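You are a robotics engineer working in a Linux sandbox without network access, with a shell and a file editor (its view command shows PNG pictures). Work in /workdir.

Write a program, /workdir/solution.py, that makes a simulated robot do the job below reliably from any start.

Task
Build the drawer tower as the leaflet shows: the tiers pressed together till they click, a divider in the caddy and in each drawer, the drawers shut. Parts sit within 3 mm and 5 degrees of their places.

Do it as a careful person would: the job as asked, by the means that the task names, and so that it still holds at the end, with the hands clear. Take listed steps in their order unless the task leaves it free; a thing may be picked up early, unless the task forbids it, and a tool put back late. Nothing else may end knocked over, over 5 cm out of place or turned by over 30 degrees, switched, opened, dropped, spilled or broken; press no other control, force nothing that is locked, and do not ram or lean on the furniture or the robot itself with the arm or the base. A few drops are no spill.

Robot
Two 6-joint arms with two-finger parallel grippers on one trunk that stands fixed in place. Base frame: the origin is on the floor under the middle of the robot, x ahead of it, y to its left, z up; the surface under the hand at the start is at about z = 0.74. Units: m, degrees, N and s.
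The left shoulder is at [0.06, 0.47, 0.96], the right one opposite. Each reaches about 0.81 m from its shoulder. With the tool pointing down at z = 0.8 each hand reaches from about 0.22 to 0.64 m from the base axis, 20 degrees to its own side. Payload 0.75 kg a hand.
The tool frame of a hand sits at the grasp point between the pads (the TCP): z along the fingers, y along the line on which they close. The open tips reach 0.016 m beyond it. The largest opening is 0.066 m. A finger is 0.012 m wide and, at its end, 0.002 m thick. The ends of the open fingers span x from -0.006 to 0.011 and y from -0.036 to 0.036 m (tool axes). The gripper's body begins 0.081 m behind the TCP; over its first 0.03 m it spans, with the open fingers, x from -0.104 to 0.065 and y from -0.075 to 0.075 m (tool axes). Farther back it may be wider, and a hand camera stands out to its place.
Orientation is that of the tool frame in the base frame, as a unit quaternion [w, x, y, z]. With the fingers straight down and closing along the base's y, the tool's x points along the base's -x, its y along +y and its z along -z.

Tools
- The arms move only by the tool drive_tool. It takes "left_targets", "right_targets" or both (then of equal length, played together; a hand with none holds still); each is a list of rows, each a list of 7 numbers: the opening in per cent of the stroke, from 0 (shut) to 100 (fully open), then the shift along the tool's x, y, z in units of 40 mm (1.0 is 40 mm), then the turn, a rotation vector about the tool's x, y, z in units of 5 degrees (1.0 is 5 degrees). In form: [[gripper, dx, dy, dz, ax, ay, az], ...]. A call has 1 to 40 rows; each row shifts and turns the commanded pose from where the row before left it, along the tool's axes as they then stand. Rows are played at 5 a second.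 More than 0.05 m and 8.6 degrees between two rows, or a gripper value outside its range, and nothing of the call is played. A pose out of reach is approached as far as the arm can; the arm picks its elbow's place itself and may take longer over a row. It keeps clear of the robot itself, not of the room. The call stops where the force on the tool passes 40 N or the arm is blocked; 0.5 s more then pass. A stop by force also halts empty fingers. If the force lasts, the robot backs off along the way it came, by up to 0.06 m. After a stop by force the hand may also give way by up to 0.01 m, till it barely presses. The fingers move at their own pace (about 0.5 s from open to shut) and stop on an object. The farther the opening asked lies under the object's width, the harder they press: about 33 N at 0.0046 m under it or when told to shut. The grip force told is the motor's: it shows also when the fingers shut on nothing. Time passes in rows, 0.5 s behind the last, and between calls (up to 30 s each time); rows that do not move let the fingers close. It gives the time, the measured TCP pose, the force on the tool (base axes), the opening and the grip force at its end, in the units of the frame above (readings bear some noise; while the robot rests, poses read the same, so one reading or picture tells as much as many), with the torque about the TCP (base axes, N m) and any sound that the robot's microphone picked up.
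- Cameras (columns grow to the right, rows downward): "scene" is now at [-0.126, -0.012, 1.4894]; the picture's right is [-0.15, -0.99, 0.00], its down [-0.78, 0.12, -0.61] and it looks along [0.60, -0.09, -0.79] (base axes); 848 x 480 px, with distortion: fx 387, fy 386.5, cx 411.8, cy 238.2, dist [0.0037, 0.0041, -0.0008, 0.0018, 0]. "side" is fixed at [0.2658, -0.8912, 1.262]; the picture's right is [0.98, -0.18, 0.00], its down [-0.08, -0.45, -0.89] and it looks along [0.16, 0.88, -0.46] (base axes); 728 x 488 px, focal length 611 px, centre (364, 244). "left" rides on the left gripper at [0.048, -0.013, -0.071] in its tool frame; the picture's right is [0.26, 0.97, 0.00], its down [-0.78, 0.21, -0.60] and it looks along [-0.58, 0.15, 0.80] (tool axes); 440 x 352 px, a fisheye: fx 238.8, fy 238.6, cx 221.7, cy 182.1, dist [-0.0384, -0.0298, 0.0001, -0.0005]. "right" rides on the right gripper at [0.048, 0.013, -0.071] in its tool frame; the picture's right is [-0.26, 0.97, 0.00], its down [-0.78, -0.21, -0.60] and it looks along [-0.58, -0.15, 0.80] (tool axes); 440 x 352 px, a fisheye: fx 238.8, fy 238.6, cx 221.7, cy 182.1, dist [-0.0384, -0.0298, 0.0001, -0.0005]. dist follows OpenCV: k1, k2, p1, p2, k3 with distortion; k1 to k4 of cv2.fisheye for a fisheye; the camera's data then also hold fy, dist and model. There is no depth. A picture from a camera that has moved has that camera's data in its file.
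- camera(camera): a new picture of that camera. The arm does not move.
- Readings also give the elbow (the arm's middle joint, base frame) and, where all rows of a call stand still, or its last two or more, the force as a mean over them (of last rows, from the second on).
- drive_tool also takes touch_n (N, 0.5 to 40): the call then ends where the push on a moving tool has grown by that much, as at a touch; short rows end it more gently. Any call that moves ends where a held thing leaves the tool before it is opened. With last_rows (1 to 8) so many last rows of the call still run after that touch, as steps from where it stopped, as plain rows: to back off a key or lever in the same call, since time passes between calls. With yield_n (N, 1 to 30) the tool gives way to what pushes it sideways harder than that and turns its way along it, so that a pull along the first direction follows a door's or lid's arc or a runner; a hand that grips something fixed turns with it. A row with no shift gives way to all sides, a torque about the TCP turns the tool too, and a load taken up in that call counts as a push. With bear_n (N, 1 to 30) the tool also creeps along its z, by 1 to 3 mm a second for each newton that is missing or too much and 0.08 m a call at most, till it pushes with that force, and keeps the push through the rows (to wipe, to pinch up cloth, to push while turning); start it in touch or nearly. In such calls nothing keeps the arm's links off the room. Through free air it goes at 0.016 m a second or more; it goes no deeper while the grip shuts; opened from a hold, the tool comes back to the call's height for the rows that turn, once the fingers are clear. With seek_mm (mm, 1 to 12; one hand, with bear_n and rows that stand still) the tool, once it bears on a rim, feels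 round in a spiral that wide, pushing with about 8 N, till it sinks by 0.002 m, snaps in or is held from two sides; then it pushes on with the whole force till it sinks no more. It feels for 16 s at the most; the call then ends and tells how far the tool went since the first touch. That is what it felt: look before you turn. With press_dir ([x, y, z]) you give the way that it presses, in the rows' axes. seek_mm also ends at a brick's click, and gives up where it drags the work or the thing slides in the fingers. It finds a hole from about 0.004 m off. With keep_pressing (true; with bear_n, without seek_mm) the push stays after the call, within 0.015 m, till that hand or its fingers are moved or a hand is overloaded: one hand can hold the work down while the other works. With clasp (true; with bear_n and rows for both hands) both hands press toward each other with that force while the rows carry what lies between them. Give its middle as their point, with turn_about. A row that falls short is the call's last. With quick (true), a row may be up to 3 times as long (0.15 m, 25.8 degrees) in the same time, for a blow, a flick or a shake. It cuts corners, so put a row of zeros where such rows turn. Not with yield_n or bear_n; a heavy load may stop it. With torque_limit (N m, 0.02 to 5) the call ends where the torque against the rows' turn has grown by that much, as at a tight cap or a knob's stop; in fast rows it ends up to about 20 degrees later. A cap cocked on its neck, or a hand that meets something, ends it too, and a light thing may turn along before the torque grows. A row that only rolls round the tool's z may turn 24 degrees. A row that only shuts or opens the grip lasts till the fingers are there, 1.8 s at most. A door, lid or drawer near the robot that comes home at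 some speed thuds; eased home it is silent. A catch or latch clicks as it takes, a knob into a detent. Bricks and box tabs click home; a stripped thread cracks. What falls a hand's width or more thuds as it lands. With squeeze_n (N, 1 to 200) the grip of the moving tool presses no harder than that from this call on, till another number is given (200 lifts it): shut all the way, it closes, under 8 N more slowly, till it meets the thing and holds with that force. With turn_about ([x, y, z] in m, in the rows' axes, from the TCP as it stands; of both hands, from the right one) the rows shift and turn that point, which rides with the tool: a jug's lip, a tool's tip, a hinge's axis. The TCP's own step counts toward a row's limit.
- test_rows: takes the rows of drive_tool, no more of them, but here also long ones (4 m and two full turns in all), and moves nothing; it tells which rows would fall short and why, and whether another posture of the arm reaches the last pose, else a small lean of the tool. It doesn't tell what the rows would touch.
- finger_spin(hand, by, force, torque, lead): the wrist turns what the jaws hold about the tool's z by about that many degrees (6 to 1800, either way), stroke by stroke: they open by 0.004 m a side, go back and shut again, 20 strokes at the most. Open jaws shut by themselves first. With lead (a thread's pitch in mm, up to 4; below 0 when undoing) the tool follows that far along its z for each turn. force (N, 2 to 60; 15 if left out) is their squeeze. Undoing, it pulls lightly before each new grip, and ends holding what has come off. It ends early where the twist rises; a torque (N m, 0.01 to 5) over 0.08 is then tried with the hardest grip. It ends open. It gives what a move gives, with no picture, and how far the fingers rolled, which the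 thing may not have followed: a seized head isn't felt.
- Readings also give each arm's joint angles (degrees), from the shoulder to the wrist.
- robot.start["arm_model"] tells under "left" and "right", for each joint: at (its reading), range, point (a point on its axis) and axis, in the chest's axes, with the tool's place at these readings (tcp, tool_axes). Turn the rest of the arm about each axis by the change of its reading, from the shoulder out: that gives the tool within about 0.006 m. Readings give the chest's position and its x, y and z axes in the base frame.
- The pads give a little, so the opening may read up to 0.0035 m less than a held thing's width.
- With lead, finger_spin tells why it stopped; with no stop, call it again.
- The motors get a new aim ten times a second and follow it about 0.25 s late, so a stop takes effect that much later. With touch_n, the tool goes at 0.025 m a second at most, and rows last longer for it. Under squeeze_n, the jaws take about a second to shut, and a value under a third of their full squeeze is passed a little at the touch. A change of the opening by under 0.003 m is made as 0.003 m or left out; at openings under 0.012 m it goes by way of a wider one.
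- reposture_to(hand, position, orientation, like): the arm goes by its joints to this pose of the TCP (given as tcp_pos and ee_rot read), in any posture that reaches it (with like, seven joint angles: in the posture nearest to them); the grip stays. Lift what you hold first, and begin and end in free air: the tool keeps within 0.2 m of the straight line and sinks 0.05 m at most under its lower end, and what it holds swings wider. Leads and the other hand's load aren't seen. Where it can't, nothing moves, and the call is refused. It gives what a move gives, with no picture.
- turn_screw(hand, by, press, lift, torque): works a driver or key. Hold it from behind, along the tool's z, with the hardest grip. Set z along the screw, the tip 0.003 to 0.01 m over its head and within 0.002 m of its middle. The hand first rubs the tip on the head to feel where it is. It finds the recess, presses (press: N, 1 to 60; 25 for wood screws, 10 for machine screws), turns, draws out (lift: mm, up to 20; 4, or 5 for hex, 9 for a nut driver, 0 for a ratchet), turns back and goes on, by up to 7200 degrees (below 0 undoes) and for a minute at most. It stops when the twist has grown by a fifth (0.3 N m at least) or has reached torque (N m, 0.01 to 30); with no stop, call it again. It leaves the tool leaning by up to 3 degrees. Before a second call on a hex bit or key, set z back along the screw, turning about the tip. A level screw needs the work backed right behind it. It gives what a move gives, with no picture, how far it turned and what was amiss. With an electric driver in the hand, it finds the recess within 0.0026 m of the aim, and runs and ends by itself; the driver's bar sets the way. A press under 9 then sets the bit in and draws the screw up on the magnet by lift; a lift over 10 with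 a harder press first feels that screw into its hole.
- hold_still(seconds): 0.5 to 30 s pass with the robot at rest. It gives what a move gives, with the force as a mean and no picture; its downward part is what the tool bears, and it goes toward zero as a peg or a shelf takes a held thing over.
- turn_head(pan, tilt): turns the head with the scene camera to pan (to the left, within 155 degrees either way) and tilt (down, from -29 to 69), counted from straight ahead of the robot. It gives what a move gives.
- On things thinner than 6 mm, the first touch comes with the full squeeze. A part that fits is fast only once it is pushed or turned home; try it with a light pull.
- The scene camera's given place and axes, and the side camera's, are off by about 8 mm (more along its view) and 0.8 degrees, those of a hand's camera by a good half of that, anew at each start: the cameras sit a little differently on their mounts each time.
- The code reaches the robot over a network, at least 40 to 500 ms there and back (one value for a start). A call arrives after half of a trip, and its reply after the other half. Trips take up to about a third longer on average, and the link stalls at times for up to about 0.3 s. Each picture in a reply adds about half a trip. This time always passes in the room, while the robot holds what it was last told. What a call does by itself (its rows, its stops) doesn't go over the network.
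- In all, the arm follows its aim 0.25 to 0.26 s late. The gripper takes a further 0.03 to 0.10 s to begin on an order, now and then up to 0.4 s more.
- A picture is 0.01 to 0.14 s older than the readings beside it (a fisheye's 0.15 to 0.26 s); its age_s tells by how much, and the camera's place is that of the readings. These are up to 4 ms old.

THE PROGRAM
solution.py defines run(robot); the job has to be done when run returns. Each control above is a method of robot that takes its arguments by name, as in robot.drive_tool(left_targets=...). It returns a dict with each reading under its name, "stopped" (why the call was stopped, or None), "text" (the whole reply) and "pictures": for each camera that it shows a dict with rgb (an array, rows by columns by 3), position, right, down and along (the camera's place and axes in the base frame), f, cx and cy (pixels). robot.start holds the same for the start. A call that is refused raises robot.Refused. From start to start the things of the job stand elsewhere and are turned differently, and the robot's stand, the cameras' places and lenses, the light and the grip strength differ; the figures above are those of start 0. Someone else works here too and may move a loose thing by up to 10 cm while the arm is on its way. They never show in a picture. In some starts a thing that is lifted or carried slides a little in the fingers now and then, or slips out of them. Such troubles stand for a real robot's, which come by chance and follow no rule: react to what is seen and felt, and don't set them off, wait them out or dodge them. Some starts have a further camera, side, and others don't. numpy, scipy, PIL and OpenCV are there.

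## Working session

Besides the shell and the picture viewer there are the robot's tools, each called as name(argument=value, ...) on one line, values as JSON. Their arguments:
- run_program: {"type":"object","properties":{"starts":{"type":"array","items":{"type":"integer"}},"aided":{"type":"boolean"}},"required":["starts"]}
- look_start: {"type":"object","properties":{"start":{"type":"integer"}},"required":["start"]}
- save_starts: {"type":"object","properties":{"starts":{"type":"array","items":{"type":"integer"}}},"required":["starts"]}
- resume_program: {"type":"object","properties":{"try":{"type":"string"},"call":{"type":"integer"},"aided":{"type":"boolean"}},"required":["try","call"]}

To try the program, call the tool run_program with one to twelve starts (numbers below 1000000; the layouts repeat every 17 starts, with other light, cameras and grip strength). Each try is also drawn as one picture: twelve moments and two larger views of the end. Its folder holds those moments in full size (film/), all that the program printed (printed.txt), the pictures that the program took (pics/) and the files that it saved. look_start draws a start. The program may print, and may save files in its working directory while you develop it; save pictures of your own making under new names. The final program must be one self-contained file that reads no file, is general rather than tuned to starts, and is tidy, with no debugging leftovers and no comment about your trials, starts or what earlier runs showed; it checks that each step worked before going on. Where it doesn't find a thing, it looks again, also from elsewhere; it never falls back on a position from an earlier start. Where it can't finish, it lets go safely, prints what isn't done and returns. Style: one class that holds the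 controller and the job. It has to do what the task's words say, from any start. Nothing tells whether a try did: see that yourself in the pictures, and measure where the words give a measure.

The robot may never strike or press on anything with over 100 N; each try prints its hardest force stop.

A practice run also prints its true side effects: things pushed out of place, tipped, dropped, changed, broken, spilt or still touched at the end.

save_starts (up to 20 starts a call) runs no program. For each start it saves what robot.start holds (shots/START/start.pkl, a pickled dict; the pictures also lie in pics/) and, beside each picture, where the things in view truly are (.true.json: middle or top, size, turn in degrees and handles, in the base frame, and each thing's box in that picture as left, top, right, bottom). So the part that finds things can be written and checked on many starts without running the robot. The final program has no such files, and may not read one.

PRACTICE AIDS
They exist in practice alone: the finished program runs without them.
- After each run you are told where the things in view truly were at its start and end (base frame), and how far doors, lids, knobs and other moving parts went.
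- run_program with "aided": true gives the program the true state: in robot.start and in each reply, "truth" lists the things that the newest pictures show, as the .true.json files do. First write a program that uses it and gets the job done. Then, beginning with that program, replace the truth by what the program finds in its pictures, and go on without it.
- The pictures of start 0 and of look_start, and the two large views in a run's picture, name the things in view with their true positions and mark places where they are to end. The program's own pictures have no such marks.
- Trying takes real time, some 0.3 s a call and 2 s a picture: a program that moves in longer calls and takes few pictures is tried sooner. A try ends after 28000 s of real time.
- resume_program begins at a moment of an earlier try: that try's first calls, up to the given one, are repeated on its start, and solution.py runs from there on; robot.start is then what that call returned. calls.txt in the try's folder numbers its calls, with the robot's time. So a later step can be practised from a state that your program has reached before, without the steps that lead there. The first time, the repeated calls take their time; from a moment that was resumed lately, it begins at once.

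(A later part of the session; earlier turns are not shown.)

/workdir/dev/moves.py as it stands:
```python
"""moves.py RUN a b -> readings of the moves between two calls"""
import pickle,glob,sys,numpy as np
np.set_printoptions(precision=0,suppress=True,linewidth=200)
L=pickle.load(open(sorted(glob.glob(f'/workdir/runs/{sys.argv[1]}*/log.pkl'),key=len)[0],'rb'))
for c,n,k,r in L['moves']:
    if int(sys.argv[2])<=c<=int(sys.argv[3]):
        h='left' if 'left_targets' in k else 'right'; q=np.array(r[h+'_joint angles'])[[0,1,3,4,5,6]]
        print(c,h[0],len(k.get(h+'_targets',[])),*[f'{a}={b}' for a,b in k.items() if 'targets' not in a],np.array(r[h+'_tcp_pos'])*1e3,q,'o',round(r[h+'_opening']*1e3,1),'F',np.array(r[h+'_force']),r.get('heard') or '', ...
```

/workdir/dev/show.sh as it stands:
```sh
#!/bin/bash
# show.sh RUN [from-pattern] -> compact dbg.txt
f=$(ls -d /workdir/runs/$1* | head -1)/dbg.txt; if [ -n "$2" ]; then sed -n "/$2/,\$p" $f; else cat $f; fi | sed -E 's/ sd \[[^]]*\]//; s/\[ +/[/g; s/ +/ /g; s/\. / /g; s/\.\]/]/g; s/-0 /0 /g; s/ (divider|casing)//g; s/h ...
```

run_program(starts=[51,52,53,54,55,59,61,62,63,64,66,67], aided=true)

```text
start 51: the program ran to its end; ended at 1623 s after 756 calls; force stops 0; side effects: none; picture: runs/034_start51/film.png
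truly, at the start (base frame, m): small cream drawer middle [0.388, 0.112, 0.773], turned 83.0 degrees; low purple divider middle [0.501, 0.124, 0.767], turned -102.0 degrees; small cream drawer middle [0.435, 0.315, 0.773], turned 81.0 degrees; low purple divider middle [0.548, 0.114, 0.767], turned -102.0 degrees; small cream drawer middle [0.578, 0.276, 0.773], turned 172.0 degrees; low purple divider middle [0.595, 0.104, 0.767], turned -102.0 degrees; tall yellow divider middle [0.486, -0.19, 0.776], turned -102.0 degrees; pink casing middle [0.319, -0.362, 0.778], turned -40.0 degrees; teal casing middle [0.36, -0.165, 0.778], turned 60.0 degrees; white brush caddy middle [0.483, -0.411, 0.786], turned -19.0 degrees; white casing middle [0.474, -0.029, 0.778], turned -102.0 degrees; grey work board middle [0.43, -0.02, 0.752], turned -102.0 degrees
truly, at the end (base frame, m): small cream drawer middle [0.344, -0.027, 0.781], turned 175.0 degrees; low purple divider middle [0.343, -0.04, 0.778], turned -5.0 degrees; small cream drawer middle [0.344, -0.027, 0.827], turned 175.0 degrees; low purple divider middle [0.342, -0.04, 0.825], turned -5.0 degrees; small cream drawer middle [0.344, -0.027, 0.873], turned 175.0 degrees; low purple divider middle [0.343, -0.04, 0.871], turned 175.0 degrees; tall yellow divider middle [0.342, -0.048, 0.922], turned 176.0 degrees; pink casing middle [0.343, -0.04, 0.825], turned 175.0 degrees; teal casing middle [0.343, -0.04, 0.871], turned 175.0 degrees; white brush caddy middle [0.343, -0.04, 0.925], turned 176.0 degrees
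437 Trouble: the purple divider 3 is not where it should be.
463 Trouble: the purple divider 3 is not where it should be.
488 Trouble: the purple divider 3 is not where it should be.
510 Trouble: the purple divider 3 is not where it should be.
522 Trouble: the purple divider 3 is not where it should be.
534 Trouble: the purple divider 3 is not where it should be.
561 Trouble: the purple divider 3 is not where it should be.

start 52: the program ran to its end; ended at 1265 s after 646 calls; force stops 0; side effects: none; picture: runs/034_start52/film.png
truly, at the start (base frame, m): small cream drawer middle [0.367, 0.158, 0.773], turned 152.0 degrees; low purple divider middle [0.518, 0.12, 0.767], turned -100.0 degrees; small cream drawer middle [0.428, 0.347, 0.773], turned 65.0 degrees; low purple divider middle [0.565, 0.111, 0.767], turned -100.0 degrees; small cream drawer middle [0.593, 0.277, 0.773], turned 61.0 degrees; low purple divider middle [0.612, 0.103, 0.767], turned -100.0 degrees; tall yellow divider middle [0.512, -0.194, 0.776], turned -100.0 degrees; pink casing middle [0.318, -0.393, 0.776], turned -155.0 degrees; teal casing middle [0.338, -0.044, 0.778], turned -107.0 degrees; white brush caddy middle [0.513, -0.393, 0.786], turned 35.0 degrees; grey work board middle [0.451, -0.026, 0.752], turned -100.0 degrees; white casing middle [0.495, -0.034, 0.778], turned -100.0 degrees
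truly, at the end (base frame, m): small cream drawer middle [0.365, -0.019, 0.781], turned 171.0 degrees; low purple divider middle [0.362, -0.032, 0.778], turned -9.0 degrees; small cream drawer middle [0.365, -0.019, 0.827], turned 171.0 degrees; low purple divider middle [0.362, -0.032, 0.825], turned -9.0 degrees; small cream drawer middle [0.364, -0.019, 0.873], turned 171.0 degrees; low purple divider middle [0.362, -0.032, 0.871], turned -9.0 degrees; tall yellow divider middle [0.361, -0.039, 0.922], turned 171.0 degrees; pink casing middle [0.362, -0.031, 0.825], turned 171.0 degrees; teal casing middle [0.362, -0.031, 0.871], turned 171.0 degrees; white brush caddy middle [0.362, -0.031, 0.925], turned 172.0 degrees
78 Trouble: the drawer 2 is not where it should be.

start 53: the program ran to its end; ended at 719 s after 328 calls; force stops 11, the hardest at 44 N; side effects: tower teal is still touched; picture: runs/034_start53/film.png
truly, at the start (base frame, m): small cream drawer middle [0.378, 0.095, 0.773], turned -124.0 degrees; low purple divider middle [0.536, 0.103, 0.767], turned -104.0 degrees; small cream drawer middle [0.465, 0.338, 0.773], turned 25.0 degrees; low purple divider middle [0.582, 0.092, 0.767], turned -104.0 degrees; small cream drawer middle [0.613, 0.228, 0.773], turned -102.0 degrees; low purple divider middle [0.629, 0.08, 0.767], turned -104.0 degrees; tall yellow divider middle [0.51, -0.21, 0.776], turned -104.0 degrees; pink casing middle [0.286, -0.363, 0.778], turned -122.0 degrees; teal casing middle [0.326, -0.151, 0.778], turned 170.0 degrees; white brush caddy middle [0.5, -0.425, 0.786], turned -144.0 degrees; white casing middle [0.504, -0.049, 0.778], turned -104.0 degrees; grey work board middle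 [0.46, -0.038, 0.752], turned -104.0 degrees
truly, at the end (base frame, m): small cream drawer middle [0.376, -0.002, 0.781], turned 178.0 degrees; low purple divider middle [0.375, -0.015, 0.778], turned -2.0 degrees; small cream drawer middle [0.465, 0.338, 0.773], turned 25.0 degrees; low purple divider middle [0.582, 0.092, 0.767], turned -104.0 degrees; small cream drawer middle [0.612, 0.228, 0.773], turned -102.0 degrees; low purple divider middle [0.629, 0.08, 0.767], turned -104.0 degrees; tall yellow divider middle [0.51, -0.21, 0.776], turned -104.0 degrees; pink casing middle [0.374, -0.016, 0.825], turned 178.0 degrees; teal casing middle [0.34, -0.323, 0.779], turned -180.0 degrees; white brush caddy middle [0.5, -0.425, 0.786], turned -144.0 degrees; white casing middle [0.374, -0.016, 0.778], turned 178.0 degrees; grey work board middle [0.46, -0.038, 0.752], turned -104.0 degrees; yellow t-shirt middle [0.727, -0.567, 0.778], its own corners (two of the hem, then the upper outer ends) [[0.809, -0.579, 0.745], [0.737, -0.573, 0.745], [0.709, -0.457, 0.745], [0.766, -0.653, 0.745]], the middle of its top edge [0.651, -0.524, 0.747], 20% lying open; white washing tub middle [0.733, -0.558, 0.775], turned 76.0 degrees
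182 Trouble: the pink casing is not where it should be.
254 Trouble: the right arm stopped: stopped in row 6 (right hand): the force on the tool passed its limit at 40 N 
262 Trouble: the right arm stopped: stopped in row 7 (right hand): the force on the tool passed its limit at 43 N 
271 Trouble: the right arm stopped: stopped in row 7 (right hand): the force on the tool passed its limit at 42 N 
280 Trouble: the right arm stopped: stopped in row 7 (right hand): the force on the tool passed its limit at 44 N 
289 Trouble: the right arm stopped: stopped in row 7 (right hand): the force on the tool passed its limit at 44 N 
298 Trouble: the right arm stopped: stopped in row 7 (right hand): the force on the tool passed its limit at 44 N 
307 Trouble: the right arm stopped: stopped in row 7 (right hand): the force on the tool passed its limit at 41 N 
316 Trouble: the right arm stopped: stopped in row 7 (right hand): the force on the tool passed its limit at 44 N 
320 Trouble: the right arm stopped: stopped in row 7 (right hand): the force on the tool passed its limit at 44 N 
324 Trouble: the right arm stopped: stopped in row 7 (right hand): the force on the tool passed its limit at 44 N 
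328 Trouble: the right arm stopped: stopped in row 7 (right hand): the force on the tool passed its limit at 44 N 
328 Not done: the drawer in the pink casing, the divider in the pink casing, the teal casing on the pink casing, t

start 54: the program ran to its end; ended at 1367 s after 625 calls; force stops 0; side effects: none; picture: runs/034_start54/film.png
truly, at the start (base frame, m): small cream drawer middle [0.343, 0.215, 0.773], turned -84.0 degrees; low purple divider middle [0.467, 0.212, 0.767], turned -87.0 degrees; small cream drawer middle [0.293, 0.39, 0.773], turned 173.0 degrees; low purple divider middle [0.514, 0.215, 0.767], turned -87.0 degrees; small cream drawer middle [0.487, 0.414, 0.773], turned -14.0 degrees; low purple divider middle [0.562, 0.217, 0.767], turned -87.0 degrees; tall yellow divider middle [0.533, -0.095, 0.776], turned -87.0 degrees; pink casing middle [0.345, -0.244, 0.778], turned 99.0 degrees; teal casing middle [0.325, 0.047, 0.778], turned 161.0 degrees; white brush caddy middle [0.632, -0.264, 0.784], turned -169.0 degrees; grey work board middle [0.435, 0.055, 0.752], turned -87.0 degrees; white casing middle [0.48, 0.058, 0.778], turned -87.0 degrees
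truly, at the end (base frame, m): small cream drawer middle [0.366, -0.022, 0.781], turned 174.0 degrees; low purple divider middle [0.365, -0.036, 0.778], turned -6.0 degrees; small cream drawer middle [0.366, -0.022, 0.827], turned 174.0 degrees; low purple divider middle [0.365, -0.035, 0.825], turned -6.0 degrees; small cream drawer middle [0.366, -0.022, 0.873], turned 174.0 degrees; low purple divider middle [0.365, -0.035, 0.871], turned -6.0 degrees; tall yellow divider middle [0.363, -0.042, 0.922], turned 174.0 degrees; pink casing middle [0.364, -0.035, 0.825], turned 174.0 degrees; teal casing middle [0.364, -0.035, 0.871], turned 174.0 degrees; white brush caddy middle [0.364, -0.035, 0.925], turned 174.0 degrees
507 Trouble: the caddy is not where it should be.

start 55: the program ran to its end; ended at 1182 s after 585 calls; force stops 3, the hardest at 40 N; side effects: none; picture: runs/034_start55/film.png
truly, at the start (base frame, m): small cream drawer middle [0.431, 0.183, 0.773], turned -89.0 degrees; low purple divider middle [0.553, 0.169, 0.767], turned -92.0 degrees; small cream drawer middle [0.426, 0.362, 0.773], turned 139.0 degrees; low purple divider middle [0.601, 0.167, 0.767], turned -92.0 degrees; small cream drawer middle [0.591, 0.404, 0.77], turned -169.0 degrees; low purple divider middle [0.649, 0.165, 0.767], turned -92.0 degrees; tall yellow divider middle [0.59, -0.143, 0.776], turned -92.0 degrees; pink casing middle [0.383, -0.272, 0.778], turned -178.0 degrees; teal casing middle [0.405, -0.03, 0.778], turned -69.0 degrees; white brush caddy middle [0.582, -0.323, 0.786], turned -144.0 degrees; grey work board middle [0.507, 0.016, 0.752], turned -92.0 degrees; white casing middle [0.552, 0.014, 0.778], turned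 -92.0 degrees
truly, at the end (base frame, m): small cream drawer middle [0.392, 0.004, 0.781], turned -170.0 degrees; low purple divider middle [0.394, -0.009, 0.778], turned 10.0 degrees; small cream drawer middle [0.392, 0.004, 0.827], turned -170.0 degrees; low purple divider middle [0.394, -0.009, 0.825], turned 10.0 degrees; small cream drawer middle [0.392, 0.008, 0.873], turned -169.0 degrees; low purple divider middle [0.466, 0.149, 0.754], turned 7.0 degrees; tall yellow divider middle [0.576, -0.126, 0.776], turned -88.0 degrees; pink casing middle [0.395, -0.009, 0.825], turned -170.0 degrees; teal casing middle [0.395, -0.009, 0.871], turned -170.0 degrees; white brush caddy middle [0.581, -0.306, 0.787], turned -140.0 degrees
475 Trouble: the left arm stopped: stopped in row 3 (left hand): the force on the tool passed its limit at 40 N (t
476 Trouble: the left arm stopped: stopped in row 8 (left hand): the force on the tool passed its limit at 40 N (t
477 Trouble: the left arm stopped: stopped in row 8 (left hand): the force on the tool passed its limit at 40 N (t
493 Trouble: the purple divider 3 is not where it should be.
521 Trouble: the purple divider 3 is not where it should be.
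548 Trouble: the purple divider 3 is not where it should be.
560 Trouble: the purple divider 3 is not where it should be.
573 Trouble: the purple divider 3 is not where it should be.
583 Trouble: the purple divider 3 is not where it should be.
585 Not done: the divider in the teal casing, the caddy on the teal casing, the divider in the caddy, shutting the

start 59: the program ran to its end; ended at 1233 s after 575 calls; force stops 0; side effects: none; picture: runs/034_start59/film.png
truly, at the start (base frame, m): small cream drawer middle [0.394, 0.185, 0.773], turned -129.0 degrees; low purple divider middle [0.514, 0.198, 0.767], turned -87.0 degrees; small cream drawer middle [0.402, 0.386, 0.773], turned -177.0 degrees; low purple divider middle [0.562, 0.2, 0.767], turned -87.0 degrees; small cream drawer middle [0.589, 0.341, 0.773], turned 105.0 degrees; low purple divider middle [0.61, 0.203, 0.767], turned -87.0 degrees; tall yellow divider middle [0.578, -0.109, 0.776], turned -87.0 degrees; pink casing middle [0.485, -0.273, 0.778], turned -110.0 degrees; teal casing middle [0.393, -0.054, 0.778], turned 92.0 degrees; white brush caddy middle [0.617, -0.286, 0.786], turned -176.0 degrees; grey work board middle [0.481, 0.042, 0.752], turned -87.0 degrees; white casing middle [0.526, 0.044, 0.778], turned -87.0 degrees
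truly, at the end (base frame, m): small cream drawer middle [0.406, -0.016, 0.781], turned 176.0 degrees; low purple divider middle [0.405, -0.029, 0.778], turned -4.0 degrees; small cream drawer middle [0.406, -0.016, 0.827], turned 176.0 degrees; low purple divider middle [0.405, -0.029, 0.825], turned -4.0 degrees; small cream drawer middle [0.405, -0.016, 0.873], turned 176.0 degrees; low purple divider middle [0.404, -0.029, 0.871], turned -4.0 degrees; tall yellow divider middle [0.404, -0.036, 0.922], turned 176.0 degrees; pink casing middle [0.405, -0.029, 0.825], turned 176.0 degrees; teal casing middle [0.405, -0.029, 0.871], turned 176.0 degrees; white brush caddy middle [0.405, -0.029, 0.925], turned 176.0 degrees

start 61: the program ran to its end; ended at 1741 s after 768 calls; force stops 0; side effects: none; picture: runs/034_start61/film.png
truly, at the start (base frame, m): small cream drawer middle [0.392, 0.094, 0.773], turned -146.0 degrees; low purple divider middle [0.535, 0.18, 0.767], turned -90.0 degrees; small cream drawer middle [0.441, 0.34, 0.773], turned -45.0 degrees; low purple divider middle [0.583, 0.18, 0.767], turned -90.0 degrees; small cream drawer middle [0.601, 0.415, 0.769], turned 93.0 degrees; low purple divider middle [0.631, 0.18, 0.767], turned -90.0 degrees; tall yellow divider middle [0.585, -0.13, 0.776], turned -90.0 degrees; pink casing middle [0.402, -0.366, 0.775], turned -111.0 degrees; teal casing middle [0.394, -0.091, 0.778], turned 71.0 degrees; white brush caddy middle [0.603, -0.358, 0.785], turned 15.0 degrees; grey work board middle [0.495, 0.025, 0.752], turned -90.0 degrees; white casing middle [0.54, 0.025, 0.778], turned -90.0 degrees
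truly, at the end (base frame, m): small cream drawer middle [0.425, -0.018, 0.781], turned 171.0 degrees; low purple divider middle [0.423, -0.031, 0.778], turned -9.0 degrees; small cream drawer middle [0.424, -0.018, 0.827], turned 172.0 degrees; low purple divider middle [0.422, -0.031, 0.825], turned -8.0 degrees; small cream drawer middle [0.424, -0.018, 0.873], turned 172.0 degrees; low purple divider middle [0.421, -0.031, 0.871], turned -8.0 degrees; tall yellow divider middle [0.421, -0.038, 0.922], turned 172.0 degrees; pink casing middle [0.423, -0.031, 0.825], turned 172.0 degrees; teal casing middle [0.423, -0.031, 0.871], turned 172.0 degrees; white brush caddy middle [0.423, -0.031, 0.925], turned 172.0 degrees
37 Trouble: the teal casing is not where it should be.
217 Trouble: the pink casing sits on the rim of the white casing.
575 Trouble: the caddy sits on the rim of the teal casing.
602 Trouble: the caddy is not where it should be.
626 Trouble: the caddy sits on the rim of the teal casing.
651 Trouble: the caddy is not where it should be.

start 62: the program ran to its end; ended at 1188 s after 661 calls; force stops 2, the hardest at 40 N; side effects: none; picture: runs/034_start62/film.png
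truly, at the start (base frame, m): small cream drawer middle [0.415, 0.148, 0.773], turned 171.0 degrees; low purple divider middle [0.564, 0.112, 0.767], turned -102.0 degrees; small cream drawer middle [0.484, 0.336, 0.773], turned -157.0 degrees; low purple divider middle [0.611, 0.102, 0.767], turned -102.0 degrees; small cream drawer middle [0.616, 0.248, 0.773], turned -14.0 degrees; low purple divider middle [0.658, 0.092, 0.767], turned -102.0 degrees; tall yellow divider middle [0.549, -0.202, 0.776], turned -102.0 degrees; pink casing middle [0.385, -0.339, 0.778], turned 108.0 degrees; teal casing middle [0.396, -0.095, 0.778], turned 159.0 degrees; white brush caddy middle [0.543, -0.415, 0.786], turned -103.0 degrees; grey work board middle [0.493, -0.032, 0.752], turned -102.0 degrees; white casing middle [0.537, -0.041, 0.778], turned -102.0 degrees
truly, at the end (base frame, m): small cream drawer middle [0.432, -0.002, 0.781], turned 171.0 degrees; low purple divider middle [0.429, -0.015, 0.778], turned -9.0 degrees; small cream drawer middle [0.432, -0.004, 0.873], turned 170.0 degrees; low purple divider middle [0.43, -0.016, 0.825], turned -10.0 degrees; small cream drawer middle [0.432, -0.003, 0.827], turned 170.0 degrees; low purple divider middle [0.691, 0.136, 0.767], turned -104.0 degrees; tall yellow divider middle [0.558, -0.203, 0.776], turned -104.0 degrees; pink casing middle [0.429, -0.017, 0.825], turned 170.0 degrees; teal casing middle [0.429, -0.017, 0.871], turned 170.0 degrees; white brush caddy middle [0.523, -0.349, 0.787], turned -107.0 degrees
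542 Trouble: the purple divider 3 has slipped out of the fingers.
581 Trouble: the purple divider 3 is not where it should be.
622 Trouble: the left arm stopped: stopped in row 6 (left hand): the force on the tool passed its limit at 40 N (t
626 Trouble: the left arm stopped: stopped in row 5 (left hand): the force on the tool passed its limit at 40 N (t
628 Trouble: the purple divider 3 has slipped out of the fingers.
637 Trouble: the purple divider 3 is not where it should be.
646 Trouble: the purple divider 3 is not where it should be.
657 Trouble: the purple divider 3 is not where it should be.
661 Not done: the divider in the teal casing, the caddy on the teal casing, the divider in the caddy, shutting the

start 63: the program ran to its end; ended at 1303 s after 643 calls; force stops 0; side effects: none; picture: runs/034_start63/film.png
truly, at the start (base frame, m): small cream drawer middle [0.404, 0.088, 0.773], turned 56.0 degrees; low purple divider middle [0.558, 0.138, 0.767], turned -97.0 degrees; small cream drawer middle [0.439, 0.363, 0.773], turned -150.0 degrees; low purple divider middle [0.606, 0.132, 0.767], turned -97.0 degrees; small cream drawer middle [0.623, 0.354, 0.772], turned 149.0 degrees; low purple divider middle [0.654, 0.126, 0.767], turned -97.0 degrees; tall yellow divider middle [0.569, -0.176, 0.776], turned -97.0 degrees; pink casing middle [0.34, -0.379, 0.776], turned 20.0 degrees; teal casing middle [0.473, -0.217, 0.778], turned -178.0 degrees; white brush caddy middle [0.636, -0.334, 0.785], turned 106.0 degrees; grey work board middle [0.499, -0.011, 0.752], turned -97.0 degrees; white casing middle [0.544, -0.017, 0.778], turned -97.0 degrees
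truly, at the end (base frame, m): small cream drawer middle [0.429, -0.018, 0.781], turned 171.0 degrees; low purple divider middle [0.426, -0.032, 0.778], turned -9.0 degrees; small cream drawer middle [0.429, -0.018, 0.827], turned 171.0 degrees; low purple divider middle [0.427, -0.031, 0.825], turned -9.0 degrees; small cream drawer middle [0.429, -0.018, 0.873], turned 171.0 degrees; low purple divider middle [0.426, -0.032, 0.871], turned -9.0 degrees; tall yellow divider middle [0.424, -0.039, 0.922], turned 171.0 degrees; pink casing middle [0.426, -0.031, 0.825], turned 171.0 degrees; teal casing middle [0.426, -0.031, 0.871], turned 171.0 degrees; white brush caddy middle [0.426, -0.031, 0.925], turned 171.0 degrees

start 64: the program ran to its end; ended at 1441 s after 716 calls; force stops 0; side effects: none; picture: runs/034_start64/film.png
truly, at the start (base frame, m): small cream drawer middle [0.368, 0.151, 0.773], turned 58.0 degrees; low purple divider middle [0.5, 0.137, 0.767], turned -99.0 degrees; small cream drawer middle [0.393, 0.303, 0.773], turned 106.0 degrees; low purple divider middle [0.548, 0.13, 0.767], turned -99.0 degrees; small cream drawer middle [0.573, 0.29, 0.773], turned 37.0 degrees; low purple divider middle [0.595, 0.122, 0.767], turned -99.0 degrees; tall yellow divider middle [0.501, -0.177, 0.776], turned -99.0 degrees; pink casing middle [0.298, -0.359, 0.778], turned 86.0 degrees; teal casing middle [0.371, -0.197, 0.778], turned -23.0 degrees; white brush caddy middle [0.536, -0.397, 0.786], turned 22.0 degrees; grey work board middle [0.437, -0.01, 0.752], turned -99.0 degrees; white casing middle [0.481, -0.017, 0.778], turned -99.0 degrees
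truly, at the end (base frame, m): small cream drawer middle [0.365, -0.015, 0.781], turned 177.0 degrees; low purple divider middle [0.364, -0.028, 0.778], turned -3.0 degrees; small cream drawer middle [0.365, -0.015, 0.827], turned 177.0 degrees; low purple divider middle [0.364, -0.028, 0.825], turned -3.0 degrees; small cream drawer middle [0.365, -0.015, 0.873], turned 177.0 degrees; low purple divider middle [0.363, -0.028, 0.871], turned -3.0 degrees; tall yellow divider middle [0.363, -0.035, 0.922], turned 177.0 degrees; pink casing middle [0.364, -0.027, 0.825], turned 177.0 degrees; teal casing middle [0.364, -0.027, 0.871], turned 177.0 degrees; white brush caddy middle [0.364, -0.027, 0.925], turned 177.0 degrees
178 Trouble: the pink casing sits on the rim of the white casing.
546 Trouble: the caddy does not click.
585 Trouble: the caddy sits on the rim of the teal casing.

start 66: the program ran to its end; ended at 1511 s after 644 calls; force stops 0; side effects: none; picture: runs/034_start66/film.png
truly, at the start (base frame, m): small cream drawer middle [0.367, 0.123, 0.773], turned -48.0 degrees; low purple divider middle [0.535, 0.169, 0.767], turned -100.0 degrees; small cream drawer middle [0.413, 0.334, 0.773], turned 75.0 degrees; low purple divider middle [0.582, 0.161, 0.767], turned -100.0 degrees; small cream drawer middle [0.585, 0.359, 0.773], turned 43.0 degrees; low purple divider middle [0.63, 0.153, 0.767], turned -100.0 degrees; tall yellow divider middle [0.531, -0.145, 0.776], turned -100.0 degrees; pink casing middle [0.333, -0.346, 0.775], turned -96.0 degrees; teal casing middle [0.355, -0.115, 0.778], turned 86.0 degrees; white brush caddy middle [0.6, -0.303, 0.784], turned 57.0 degrees; grey work board middle [0.469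, 0.023, 0.752], turned -100.0 degrees; white casing middle [0.513, 0.015, 0.778], turned -100.0 degrees
truly, at the end (base frame, m): small cream drawer middle [0.371, 0.018, 0.781], turned -179.0 degrees; small cream drawer middle [0.371, 0.016, 0.827], turned -178.0 degrees; low purple divider middle [0.372, 0.003, 0.825], turned 2.0 degrees; small cream drawer middle [0.371, 0.016, 0.873], turned -179.0 degrees; low purple divider middle [0.416, 0.148, 0.767], turned 12.0 degrees; tall yellow divider middle [0.531, -0.144, 0.776], turned -100.0 degrees; pink casing middle [0.371, 0.002, 0.825], turned -178.0 degrees; teal casing middle [0.371, 0.002, 0.871], turned -178.0 degrees; white brush caddy middle [0.601, -0.303, 0.784], turned 57.0 degrees
476 Trouble: the purple divider 3 is not where it should be.
493 Trouble: the purple divider 3 is not where it should be.
505 Trouble: the purple divider 3 is not where it should be.
530 Trouble: the purple divider 3 is not where it should be.
556 Trouble: the purple divider 3 is not where it should be.
573 Trouble: the purple divider 3 is not where it should be.
598 Trouble: the purple divider 3 is not where it should be.
633 Trouble: the purple divider 3 is not where it should be.
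642 Trouble: the purple divider 3 is not where it should be.
644 Not done: the divider in the teal casing, the caddy on the teal casing, the divider in the caddy, shutting the

start 67: the program ran to its end; ended at 1647 s after 723 calls; force stops 0; side effects: none; picture: runs/034_start67/film.png
truly, at the start (base frame, m): small cream drawer middle [0.311, 0.215, 0.773], turned -113.0 degrees; low purple divider middle [0.411, 0.228, 0.767], turned -88.0 degrees; small cream drawer middle [0.261, 0.413, 0.773], turned 70.0 degrees; low purple divider middle [0.459, 0.23, 0.767], turned -88.0 degrees; small cream drawer middle [0.446, 0.402, 0.773], turned -174.0 degrees; low purple divider middle [0.507, 0.232, 0.767], turned -88.0 degrees; tall yellow divider middle [0.474, -0.08, 0.776], turned -88.0 degrees; pink casing middle [0.349, -0.324, 0.775], turned -179.0 degrees; teal casing middle [0.359, -0.139, 0.778], turned -124.0 degrees; white brush caddy middle [0.53, -0.232, 0.786], turned 138.0 degrees; white casing middle [0.422, 0.073, 0.778], turned -88.0 degrees; grey work board middle [0.377, 0.071, 0.752], turned -88.0 degrees; drawer tower leaflet middle [0.731, 0.16, 0.873], turned -77.0 degrees; towel middle [0.702, 0.537, 0.766], its own corners [[0.712, 0.444, 0.743], [0.765, 0.534, 0.743], [0.75, 0.651, 0.743], [0.653, 0.457, 0.773]], 20% lying open
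truly, at the end (base frame, m): small cream drawer middle [0.298, 0.013, 0.781], turned 176.0 degrees; low purple divider middle [0.297, 0.001, 0.778], turned -4.0 degrees; small cream drawer middle [0.298, 0.013, 0.827], turned 176.0 degrees; low purple divider middle [0.296, -0.022, 0.812], turned -3.0 degrees; small cream drawer middle [0.299, 0.013, 0.873], turned 176.0 degrees; low purple divider middle [0.298, 0.0, 0.871], turned -4.0 degrees; tall yellow divider middle [0.296, -0.007, 0.922], turned 176.0 degrees; pink casing middle [0.297, 0.001, 0.825], turned 176.0 degrees; teal casing middle [0.297, 0.001, 0.871], turned 176.0 degrees; white brush caddy middle [0.297, 0.001, 0.925], turned 176.0 degrees
458 Trouble: the caddy sits on the rim of the teal casing.
512 Trouble: the caddy does not click.
552 Trouble: the caddy sits on the rim of the teal casing.
596 Trouble: the caddy sits on the rim of the teal casing.
```

```bash
cd /workdir; W=140 dev/show.sh 034_start53 'add_drawer ..pink' | grep -v scene | head -14; python dev/moves.py 034_start53 243 255;  W=140 dev/show.sh 034_start67 'add_divider ..pink' | grep -v scene | sed '/add_tier/q' | tail -22
```

```text
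== add_drawer ['pink']: call 238 t 480.9
- c240 fit_drawer ['pink']
- c240 relocate ['teal']
- c240 pick ['teal']
 c242 p71 f179 right teal: ok 0.86/102 s1 [1.7 -0.5 -0.2 -0.1 -0.2 0.1] T [3.3 2.1 -0.1] -0.5 0.1/0
 c244 p72 f180 right teal: ok 0.86/131 s1 [0.2 -0.3 0.7 0 0.1 0.1] T [3.4 2.2 -0.1] -0.4 0.2/0
- c251 put ['teal']
 !! 254 ['stopped in row 6 (right hand): the force on the tool passed its limit at 40 N (the readings are from after the stop); the commande
Trouble: the right arm stopped: stopped in row 6 (right hand): the force on the tool passed its limit at 40 N (the readings are from after t
== get_clear: call 254 t 511.2
- c257 find ['white']
- c257 inspect ['white']
 c259 p74 f184 left white: ok 0.74/198 s3 [-1.4 -0.9 -0.8 0 0.1 1.1] T [4.1 3.2 0.1] 0.2 0.1/0
- c259 fit_drawer ['pink']
243 r 2 [ 324. -206.  831.] [ 47.  18. 113.  -4.  50.  57.] o 66.0 F [2. 0. 4.]  
245 r 2 [ 322. -208.  822.] [ 47.  19. 114.  -4.  49.  57.] o 27.6 F [1. 1. 5.]  
246 r 3 [ 322. -206.  805.] [ 47.  21. 114.  -4.  46.  57.] o 27.6 F [2. 2. 5.]  
247 r 1 [ 323. -208.  801.] [ 47.  22. 114.  -4.  45.  57.] o 27.6 F [2. 2. 5.]  
248 r 1 [ 322. -208.  797.] [ 47.  22. 115.  -4.  44.  57.] o 27.6 F [2. 2. 4.]  
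249 r 1 squeeze_n=200 [ 321. -208.  796.] [ 47.  22. 115.  -4.  44.  57.] o 2.4 F [-4. -4.  3.]  
250 r 7 [ 322. -208.  817.] [ 47.  20. 114.  -4.  48.  57.] o 2.4 F [-0.  1. -9.]  
251 r 5 [ 322. -209.  852.] [ 47.  15. 112.  -4.  54.  57.] o 2.4 F [-0.  0. -9.]  
252 r 3 [ 311. -225.  834.] [ 46.  14. 118.  -4.  48.  62.] o 2.4 F [ 8.  8. -5.]  
253 r 1 [ 309. -228.  817.] [ 46.  16. 120.  -5.  45.  61.] o 2.4 F [2. 2. 2.]  
254 r 6 [ 313. -223.  808.] [ 46.  18. 120.  -4.  42.  60.] o 2.4 F [-3. -3.  0.]  stopped in row 6 (right hand):
255 r 8 [ 314. -224.  873.] [ 46.   9. 116.  -4.  53.  61.] o 2.4 F [ 0. -0. -8.]  
> c257 rel [-4 -1.5 55.8 -1 -0.3 0.2] off [-0.3 0 1.3]
- c257 align ['purple 1', 'drawer 1']
 c260 p67 f180 right white: ok 0.67/163 0.67/163 s0 [0 0 0 0 0 -0] T [-4.6 -1.9 -0.2] -0.2 0.3/0
 c260 p67 f182 right purple 1: ok 0.79/24 s1 [0.6 -0.4 -1 -0.2 -0.1 0.1] T [-3.9 -1.5 -0.3] -0.1 2.5/2
 c261 p68 f183 left white: ok 0.91/112 s1 [0 -0.2 0.1 0 0.1 0 ] T [-4.6 -1.9 -0.2] -0.2 0.3/0
 c261 p68 f184 left purple 1: ok 0.84/26 s1 [-0.1 0 0 -0.1 0 0 ] T [-3.8 -1.5 -0.2] -0.1 2.5/2
> c261 rel [-0.2 -2.2 49.5 -2 -1 0.1] off [-0.6 -0.6 1 ]
- c261 align ['purple 1', 'drawer 1']
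 c265 p69 f185 right white: ok 0.67/165 0.67/165 s0 [0 0 0 0 0 -0] T [-4.6 -2 -0.2] -0.2 0.3/0
 c265 p69 f187 right purple 1: ok 0.81/23 s1 [-0.6 0 0.6 0 0.1 0 ] T [-4.3 -1.4 -0.8] -0.2 2.7/2
 c266 p70 f188 left white: ok 0.79/112 s2 [0.1 -0.5 -0.1 0 0 0 ] T [-4.6 -1.9 -0.2] -0.2 0.3/0
 c266 p70 f189 left purple 1: ok 0.81/26 s0 [-0.1 0 0 0 0 0 ] T [-4.3 -1.7 -0.6] -0.1 2.7/2
> c266 rel [-0.8 0 37.1 -2.2 -1 0 ] off [-0.2 -0.3 0.6]
 c273 p71 f190 right white: ok 0.66/160 0.66/160 s7 [0.1 -0.3 0.2 0.1 0 0 ] T [-4.7 -1.5 -0.1] -0.2 0.3/0
 c273 p71 f192 right purple 1: ok 0.76/18 s0 [0.1 -0.6 0.1 -0.1 -0.1 0 ] T [-4.3 -2.2 -0.3] -0.2 0.4/0
 c274 p72 f193 left white: ok 0.67/178 0.64/178 s36 [1.6 -2.6 -0.1 -0.3 -0.8 0.2] T [-4.8 -1.3 -0.3] -0.3 0.4/0
 c274 p72 f195 left purple 1: ok 0.66/26 0.66/25 s6 [-0.6 0.1 -0.2 0 0 0.1] T [-4.4 -4.2 1 ] -0.2 0.6/0
> c274 rel [1.1 4.9 22.8 0.2 -0.2 0.1] off [-0.1 2.8 2.3]
- c275 release ['purple 1', 'drawer 1']
 c278 p73 f197 right white: ok 0.68/166 0.68/167 s3 [-0.1 0.3 0 0.1 0 0 ] T [-4.8 -1.6 -0.3] -0.3 0.4/0
- c278 shut ['pink']
== add_tier ['teal', 'pink']: call 285 t 653.2
```

```bash
cd /workdir; python dev/moves.py 034_start67 267 286; python dev/ov.py 034_start67 192 195 197 p74 p77 p78
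```

```text
267 l 1 [298.   7. 865.] [63. 39. 69. -1. 72. 64.] o 1.8 F [  9. -16.  -3.]  
268 l 1 [299.   8. 868.] [63. 38. 69. -1. 72. 65.] o 1.8 F [  8. -14.  -4.]  
269 l 1 [299.   8. 868.] [63. 38. 69. -1. 72. 65.] o 1.8 F [ 4. -6. -6.]  
270 l 1 [299.   7. 868.] [63. 38. 69. -1. 72. 65.] o 1.8 F [  6. -11.  -3.]  
271 l 5 [300.   0. 864.] [63. 39. 68. -1. 71. 64.] o 1.8 F [-6. 12.  1.]  
272 l 4 [298.   3. 857.] [63. 40. 69. -1. 70. 65.] o 1.8 F [ 1. -3.  5.]  
275 l 8 [298.   5. 839.] [63. 41. 71. -1. 67. 65.] o 1.8 F [ 3. -8. 13.]  
276 l 1 squeeze_n=200 [298.   6. 839.] [63. 41. 71. -1. 68. 65.] o 15.8 F [-4.  8. -1.]  
277 l 5 [299.   6. 883.] [63. 37. 68. -1. 74. 65.] o 15.8 F [ 2. -5. -6.]  
279 r 22 [ 329. -437. 1080.] [  8. -26. 113.  -1.  78.   7.] o 63.9 F [ 1.  1. -5.]  
280 l 8 [318.  65. 888.] [58. 30. 81. -0. 70. 59.] o 33.8 F [-0.  0.  4.]  
281 l 6 [318.  64. 847.] [58. 33. 84. -0. 63. 59.] o 33.8 F [ 2. -2.  4.]  
282 l 1 [319.  63. 846.] [58. 33. 84. -0. 63. 59.] o 25.7 F [-6. 12.  0.]  
283 l 5 squeeze_n=200 [319.  63. 846.] [58. 33. 84. -0. 63. 59.] o 4.1 F [-6. 10. -0.]  
284 l 1 squeeze_n=200 [319.  63. 846.] [58. 33. 84. -0. 63. 59.] o 20.2 F [-8.  9.  1.]  
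285 l 6 [318.  64. 896.] [58. 29. 81. -0. 70. 59.] o 20.2 F [ 1. -1. -6.]  
286 l 28 [ 326.  440. 1080.] [  7. -28. 114.  -1.  78.   7.] o 20.2 F [ 7. -1.  4.]  
```

View /workdir/tmp/ov.png

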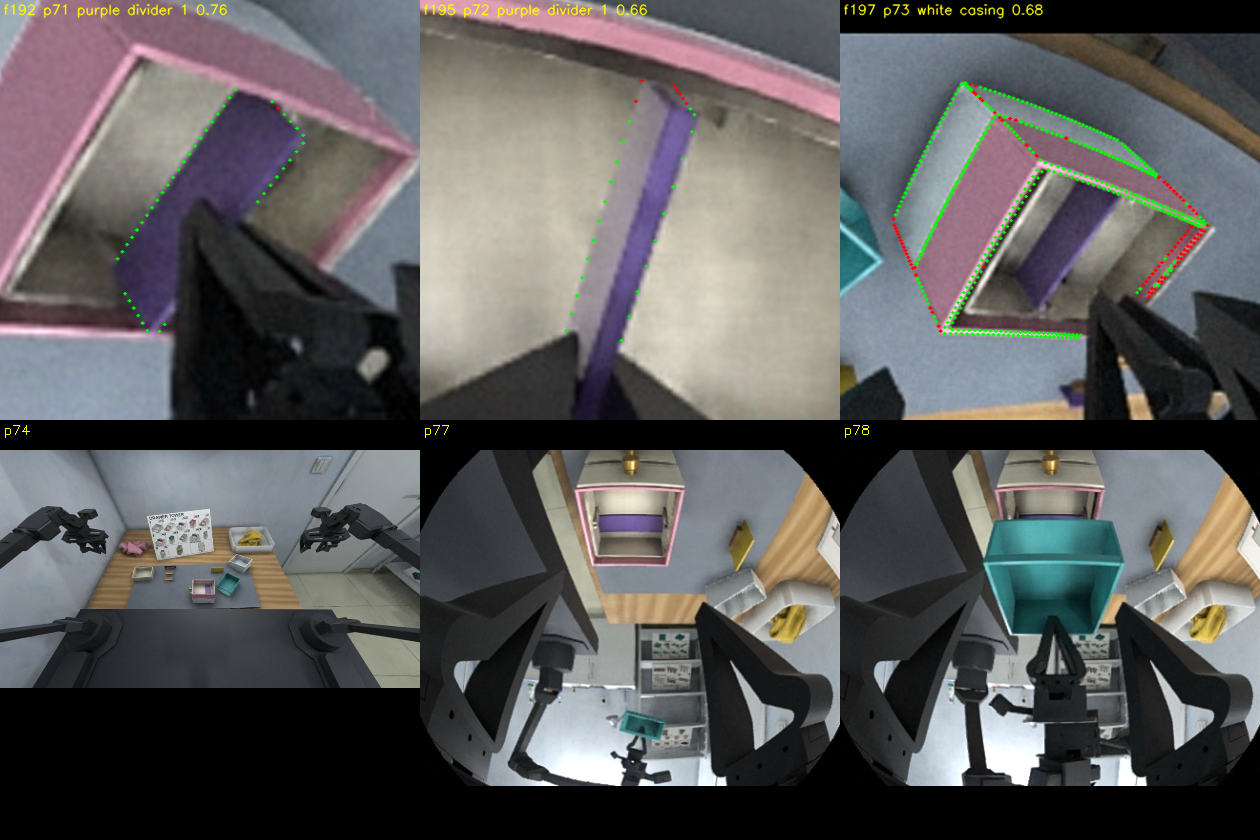

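```bash
cd /workdir; for r in 51 66; do W=135 dev/show.sh 034_start$r 'add_divider ..teal' | grep -v -E 'scene|white' | head -28; echo; done
```

```text
== add_divider ['teal']: call 383 t 810.1
- c385 fit_divider ['drawer 2']
- c385 prod ['purple 3']
 c387 p95 f243 left purple 3: ok 0.82/27 s0 [0.6 -0.1 -1 0 0 0 ] T [2.1 6.5 -1.3] 0.8 0.2/0
- c397 pick ['purple 3']
 c399 p96 f244 left purple 3: ok 0.71/17 s0 [1.4 0.1 -0.8 0 -0.1 0.2] T [2 6.5 -2.4] 1.0 0.1/0
 c401 p97 f245 left purple 3: ok 0.71/20 s0 [-0.3 0.6 -1 0.4 0 -0.1] T [2 6.2 -2.4] 1.0 0.4/0
- c407 draw_out ['purple 3', 'left']
 c417 p98 f246 left purple 3: NO 0.20/28 s0 [0 0 0 0 0 0] T [6.8 30.1 -7.9] 1.3 12.9/13
 c422 p100 f250 right purple 3: ok 0.52/19 0.53/20 s1 [-0.7 -0.8 7 -0.3 0 0.1] T [-19.1 5.9 -1.1] 1.5 2.2/2
 c423 p101 f253 left purple 3: NO 0.17/29 0.20/31 s0 [0 0 0 0 0 0] T [-19.2 5.3 -0.8] 1.2 2.3/2
> c423 rel [-2.7 -4.8 58.4 -2.1 -0.5 0 ] off [23.9 -0.8 0.8]
- c423 align ['purple 3', 'drawer 2']
 c427 p102 f257 right purple 3: ok 0.45/24 0.45/24 s0 [0 -0.2 -0.8 -0.1 -0.1 -0.1] T [-19.1 5.8 -1.6] 0.3 0.2/1
 c428 p103 f260 left purple 3: NO 0.15/29 0.20/30 s0 [0 0 0 0 0 0] T [-19.2 5.6 -1.5] 0.2 0.3/1
> c428 rel [0.9 -2.3 45.8 -0.2 0.1 0 ] off [23.9 -0.9 0.3]
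- c428 align ['purple 3', 'drawer 2']
 c436 p104 f264 right purple 3: NO 0.14/24 0.38/25 s0 [0 0 0 0 0 0] T [-19.6 4.2 -7.2] 0.7 1.8/13
 c437 p105 f268 left purple 3: NO 0.17/29 0.18/29 s0 [0 0 0 0 0 0] T [-19.4 4.5 -7.6] 0.7 1.8/13
Trouble: the purple 3 is not where it should be.
== get_clear: call 437 t 910.9
 c439 p106 f270 left purple 3: NO 0.17/30 0.19/31 s0 [0 0 0 0 0 0] T [-19.7 4.6 -6.6] 1.1 0.2/12
- c444 fit_divider ['drawer 2']
 c448 p110 f278 right purple 3: ok 0.48/23 0.50/22 s2 [-6.4 -0.3 0.1 -0.2 11.3 0.3] T [-17 5.9 -5.1] 1.0 10.9/12
 c449 p111 f281 left purple 3: NO 0.17/25 0.21/26 s0 [0 0 0 0 0 0] T [-17.3 5.8 -5.2] 0.8 11.0/12
> c449 rel [-4 -0.9 53.4 -1.4 11 -0.3] off [20.7 -1.3 -3.5]
- c449 align ['purple 3', 'drawer 2']
 c453 p112 f285 right purple 3: ok 0.52/26 0.53/27 s0 [0.3 0.1 0.5 0 0 -0.1] T [-18.4 4.6 -1.3] 1.2 0.6/1

== add_divider ['teal']: call 436 t 991.4
- c438 fit_divider ['drawer 3']
- c438 prod ['purple 3']
 c440 p110 f266 left purple 3: ok 0.82/31 s1 [-0.1 2.4 -1.8 0.3 -0.1 1.2] T [5.8 0.6 0.7] 0.5 0.0/0
- c450 pick ['purple 3']
 c452 p111 f267 left purple 3: ok 0.75/19 s1 [5.4 -1 -0.7 0.2 -0.1 -0.2] T [6.1 -0.3 -0.4] 0.2 0.2/0
 c454 p112 f268 left purple 3: ok 0.75/28 s1 [-0.3 1.3 -1.7 0.4 -0.1 -0.3] T [6 -0.5 -0.4] -0.1 0.4/0
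- c460 draw_out ['purple 3', 'left']
 !! 466 ['stopped in row 3 (left hand): the held thing left the tool; the commanded pose is now the measured one']
 c470 p113 f269 left purple 3: NO 0.36/31 s0 [0 0 0 0 0 0] T [8.9 28.6 -1.5] -0.1 12.7/12
 c475 p115 f274 right purple 3: NO 0.37/26 0.40/26 s0 [0 0 0 0 0 0] T [-22.3 -2.4 -1.2] -0.0 1.1/1
 c476 p116 f277 left purple 3: NO 0.16/32 0.19/29 s0 [0 0 0 0 0 0] T [-20.8 -1.7 -2.4] 0.0 1.0/1
Trouble: the purple 3 is not where it should be.
== get_clear: call 476 t 1084.2
 c478 p117 f279 left purple 3: NO 0.19/29 0.19/28 s0 [0 0 0 0 0 0] T [-20.4 -1.2 -3.1] -0.1 0.5/1
- c483 fit_divider ['drawer 3']
 c487 p121 f288 right purple 3: ok 0.46/23 0.46/23 s0 [0.5 -1 2.2 -0.8 1.2 0.5] T [-23.2 -1.5 0.6] 0.6 1.9/1
 c488 p122 f291 left purple 3: NO 0.16/31 0.19/34 s0 [0 0 0 0 0 0] T [-23.3 -1.6 0.7] 0.6 1.9/1
> c488 rel [-0.2 -2.2 54.9 -2.2 0.7 0.4] off [30 0.5 0.4]
- c488 align ['purple 3', 'drawer 3']
 c492 p123 f295 right purple 3: NO 0.36/21 0.36/21 s0 [0 0 0 0 0 0] T [-23.3 -2.1 1.6] 0.3 2.1/1
 c493 p124 f298 left purple 3: NO 0.16/31 0.18/31 s0 [0 0 0 0 0 0] T [-23.3 -1.9 1.5] 0.3 2.1/1
Trouble: the purple 3 is not where it should be.
== get_clear: call 493 t 1131.2
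 c495 p125 f300 left purple 3: NO 0.13/30 0.19/30 s0 [0 0 0 0 0 0] T [-23.5 -1.1 0.6] 0.0 1.8/1
- c500 fit_divider ['drawer 3']
 c504 p129 f309 right purple 3: NO 0.40/26 0.40/25 s0 [0 0 0 0 0 0] T [-24 -1.3 2.3] 0.0 0.8/1
 c505 p130 f312 left purple 3: NO 0.16/31 0.16/29 s0 [0 0 0 0 0 0] T [-23 -0.9 1.7] 0.0 0.8/1
```

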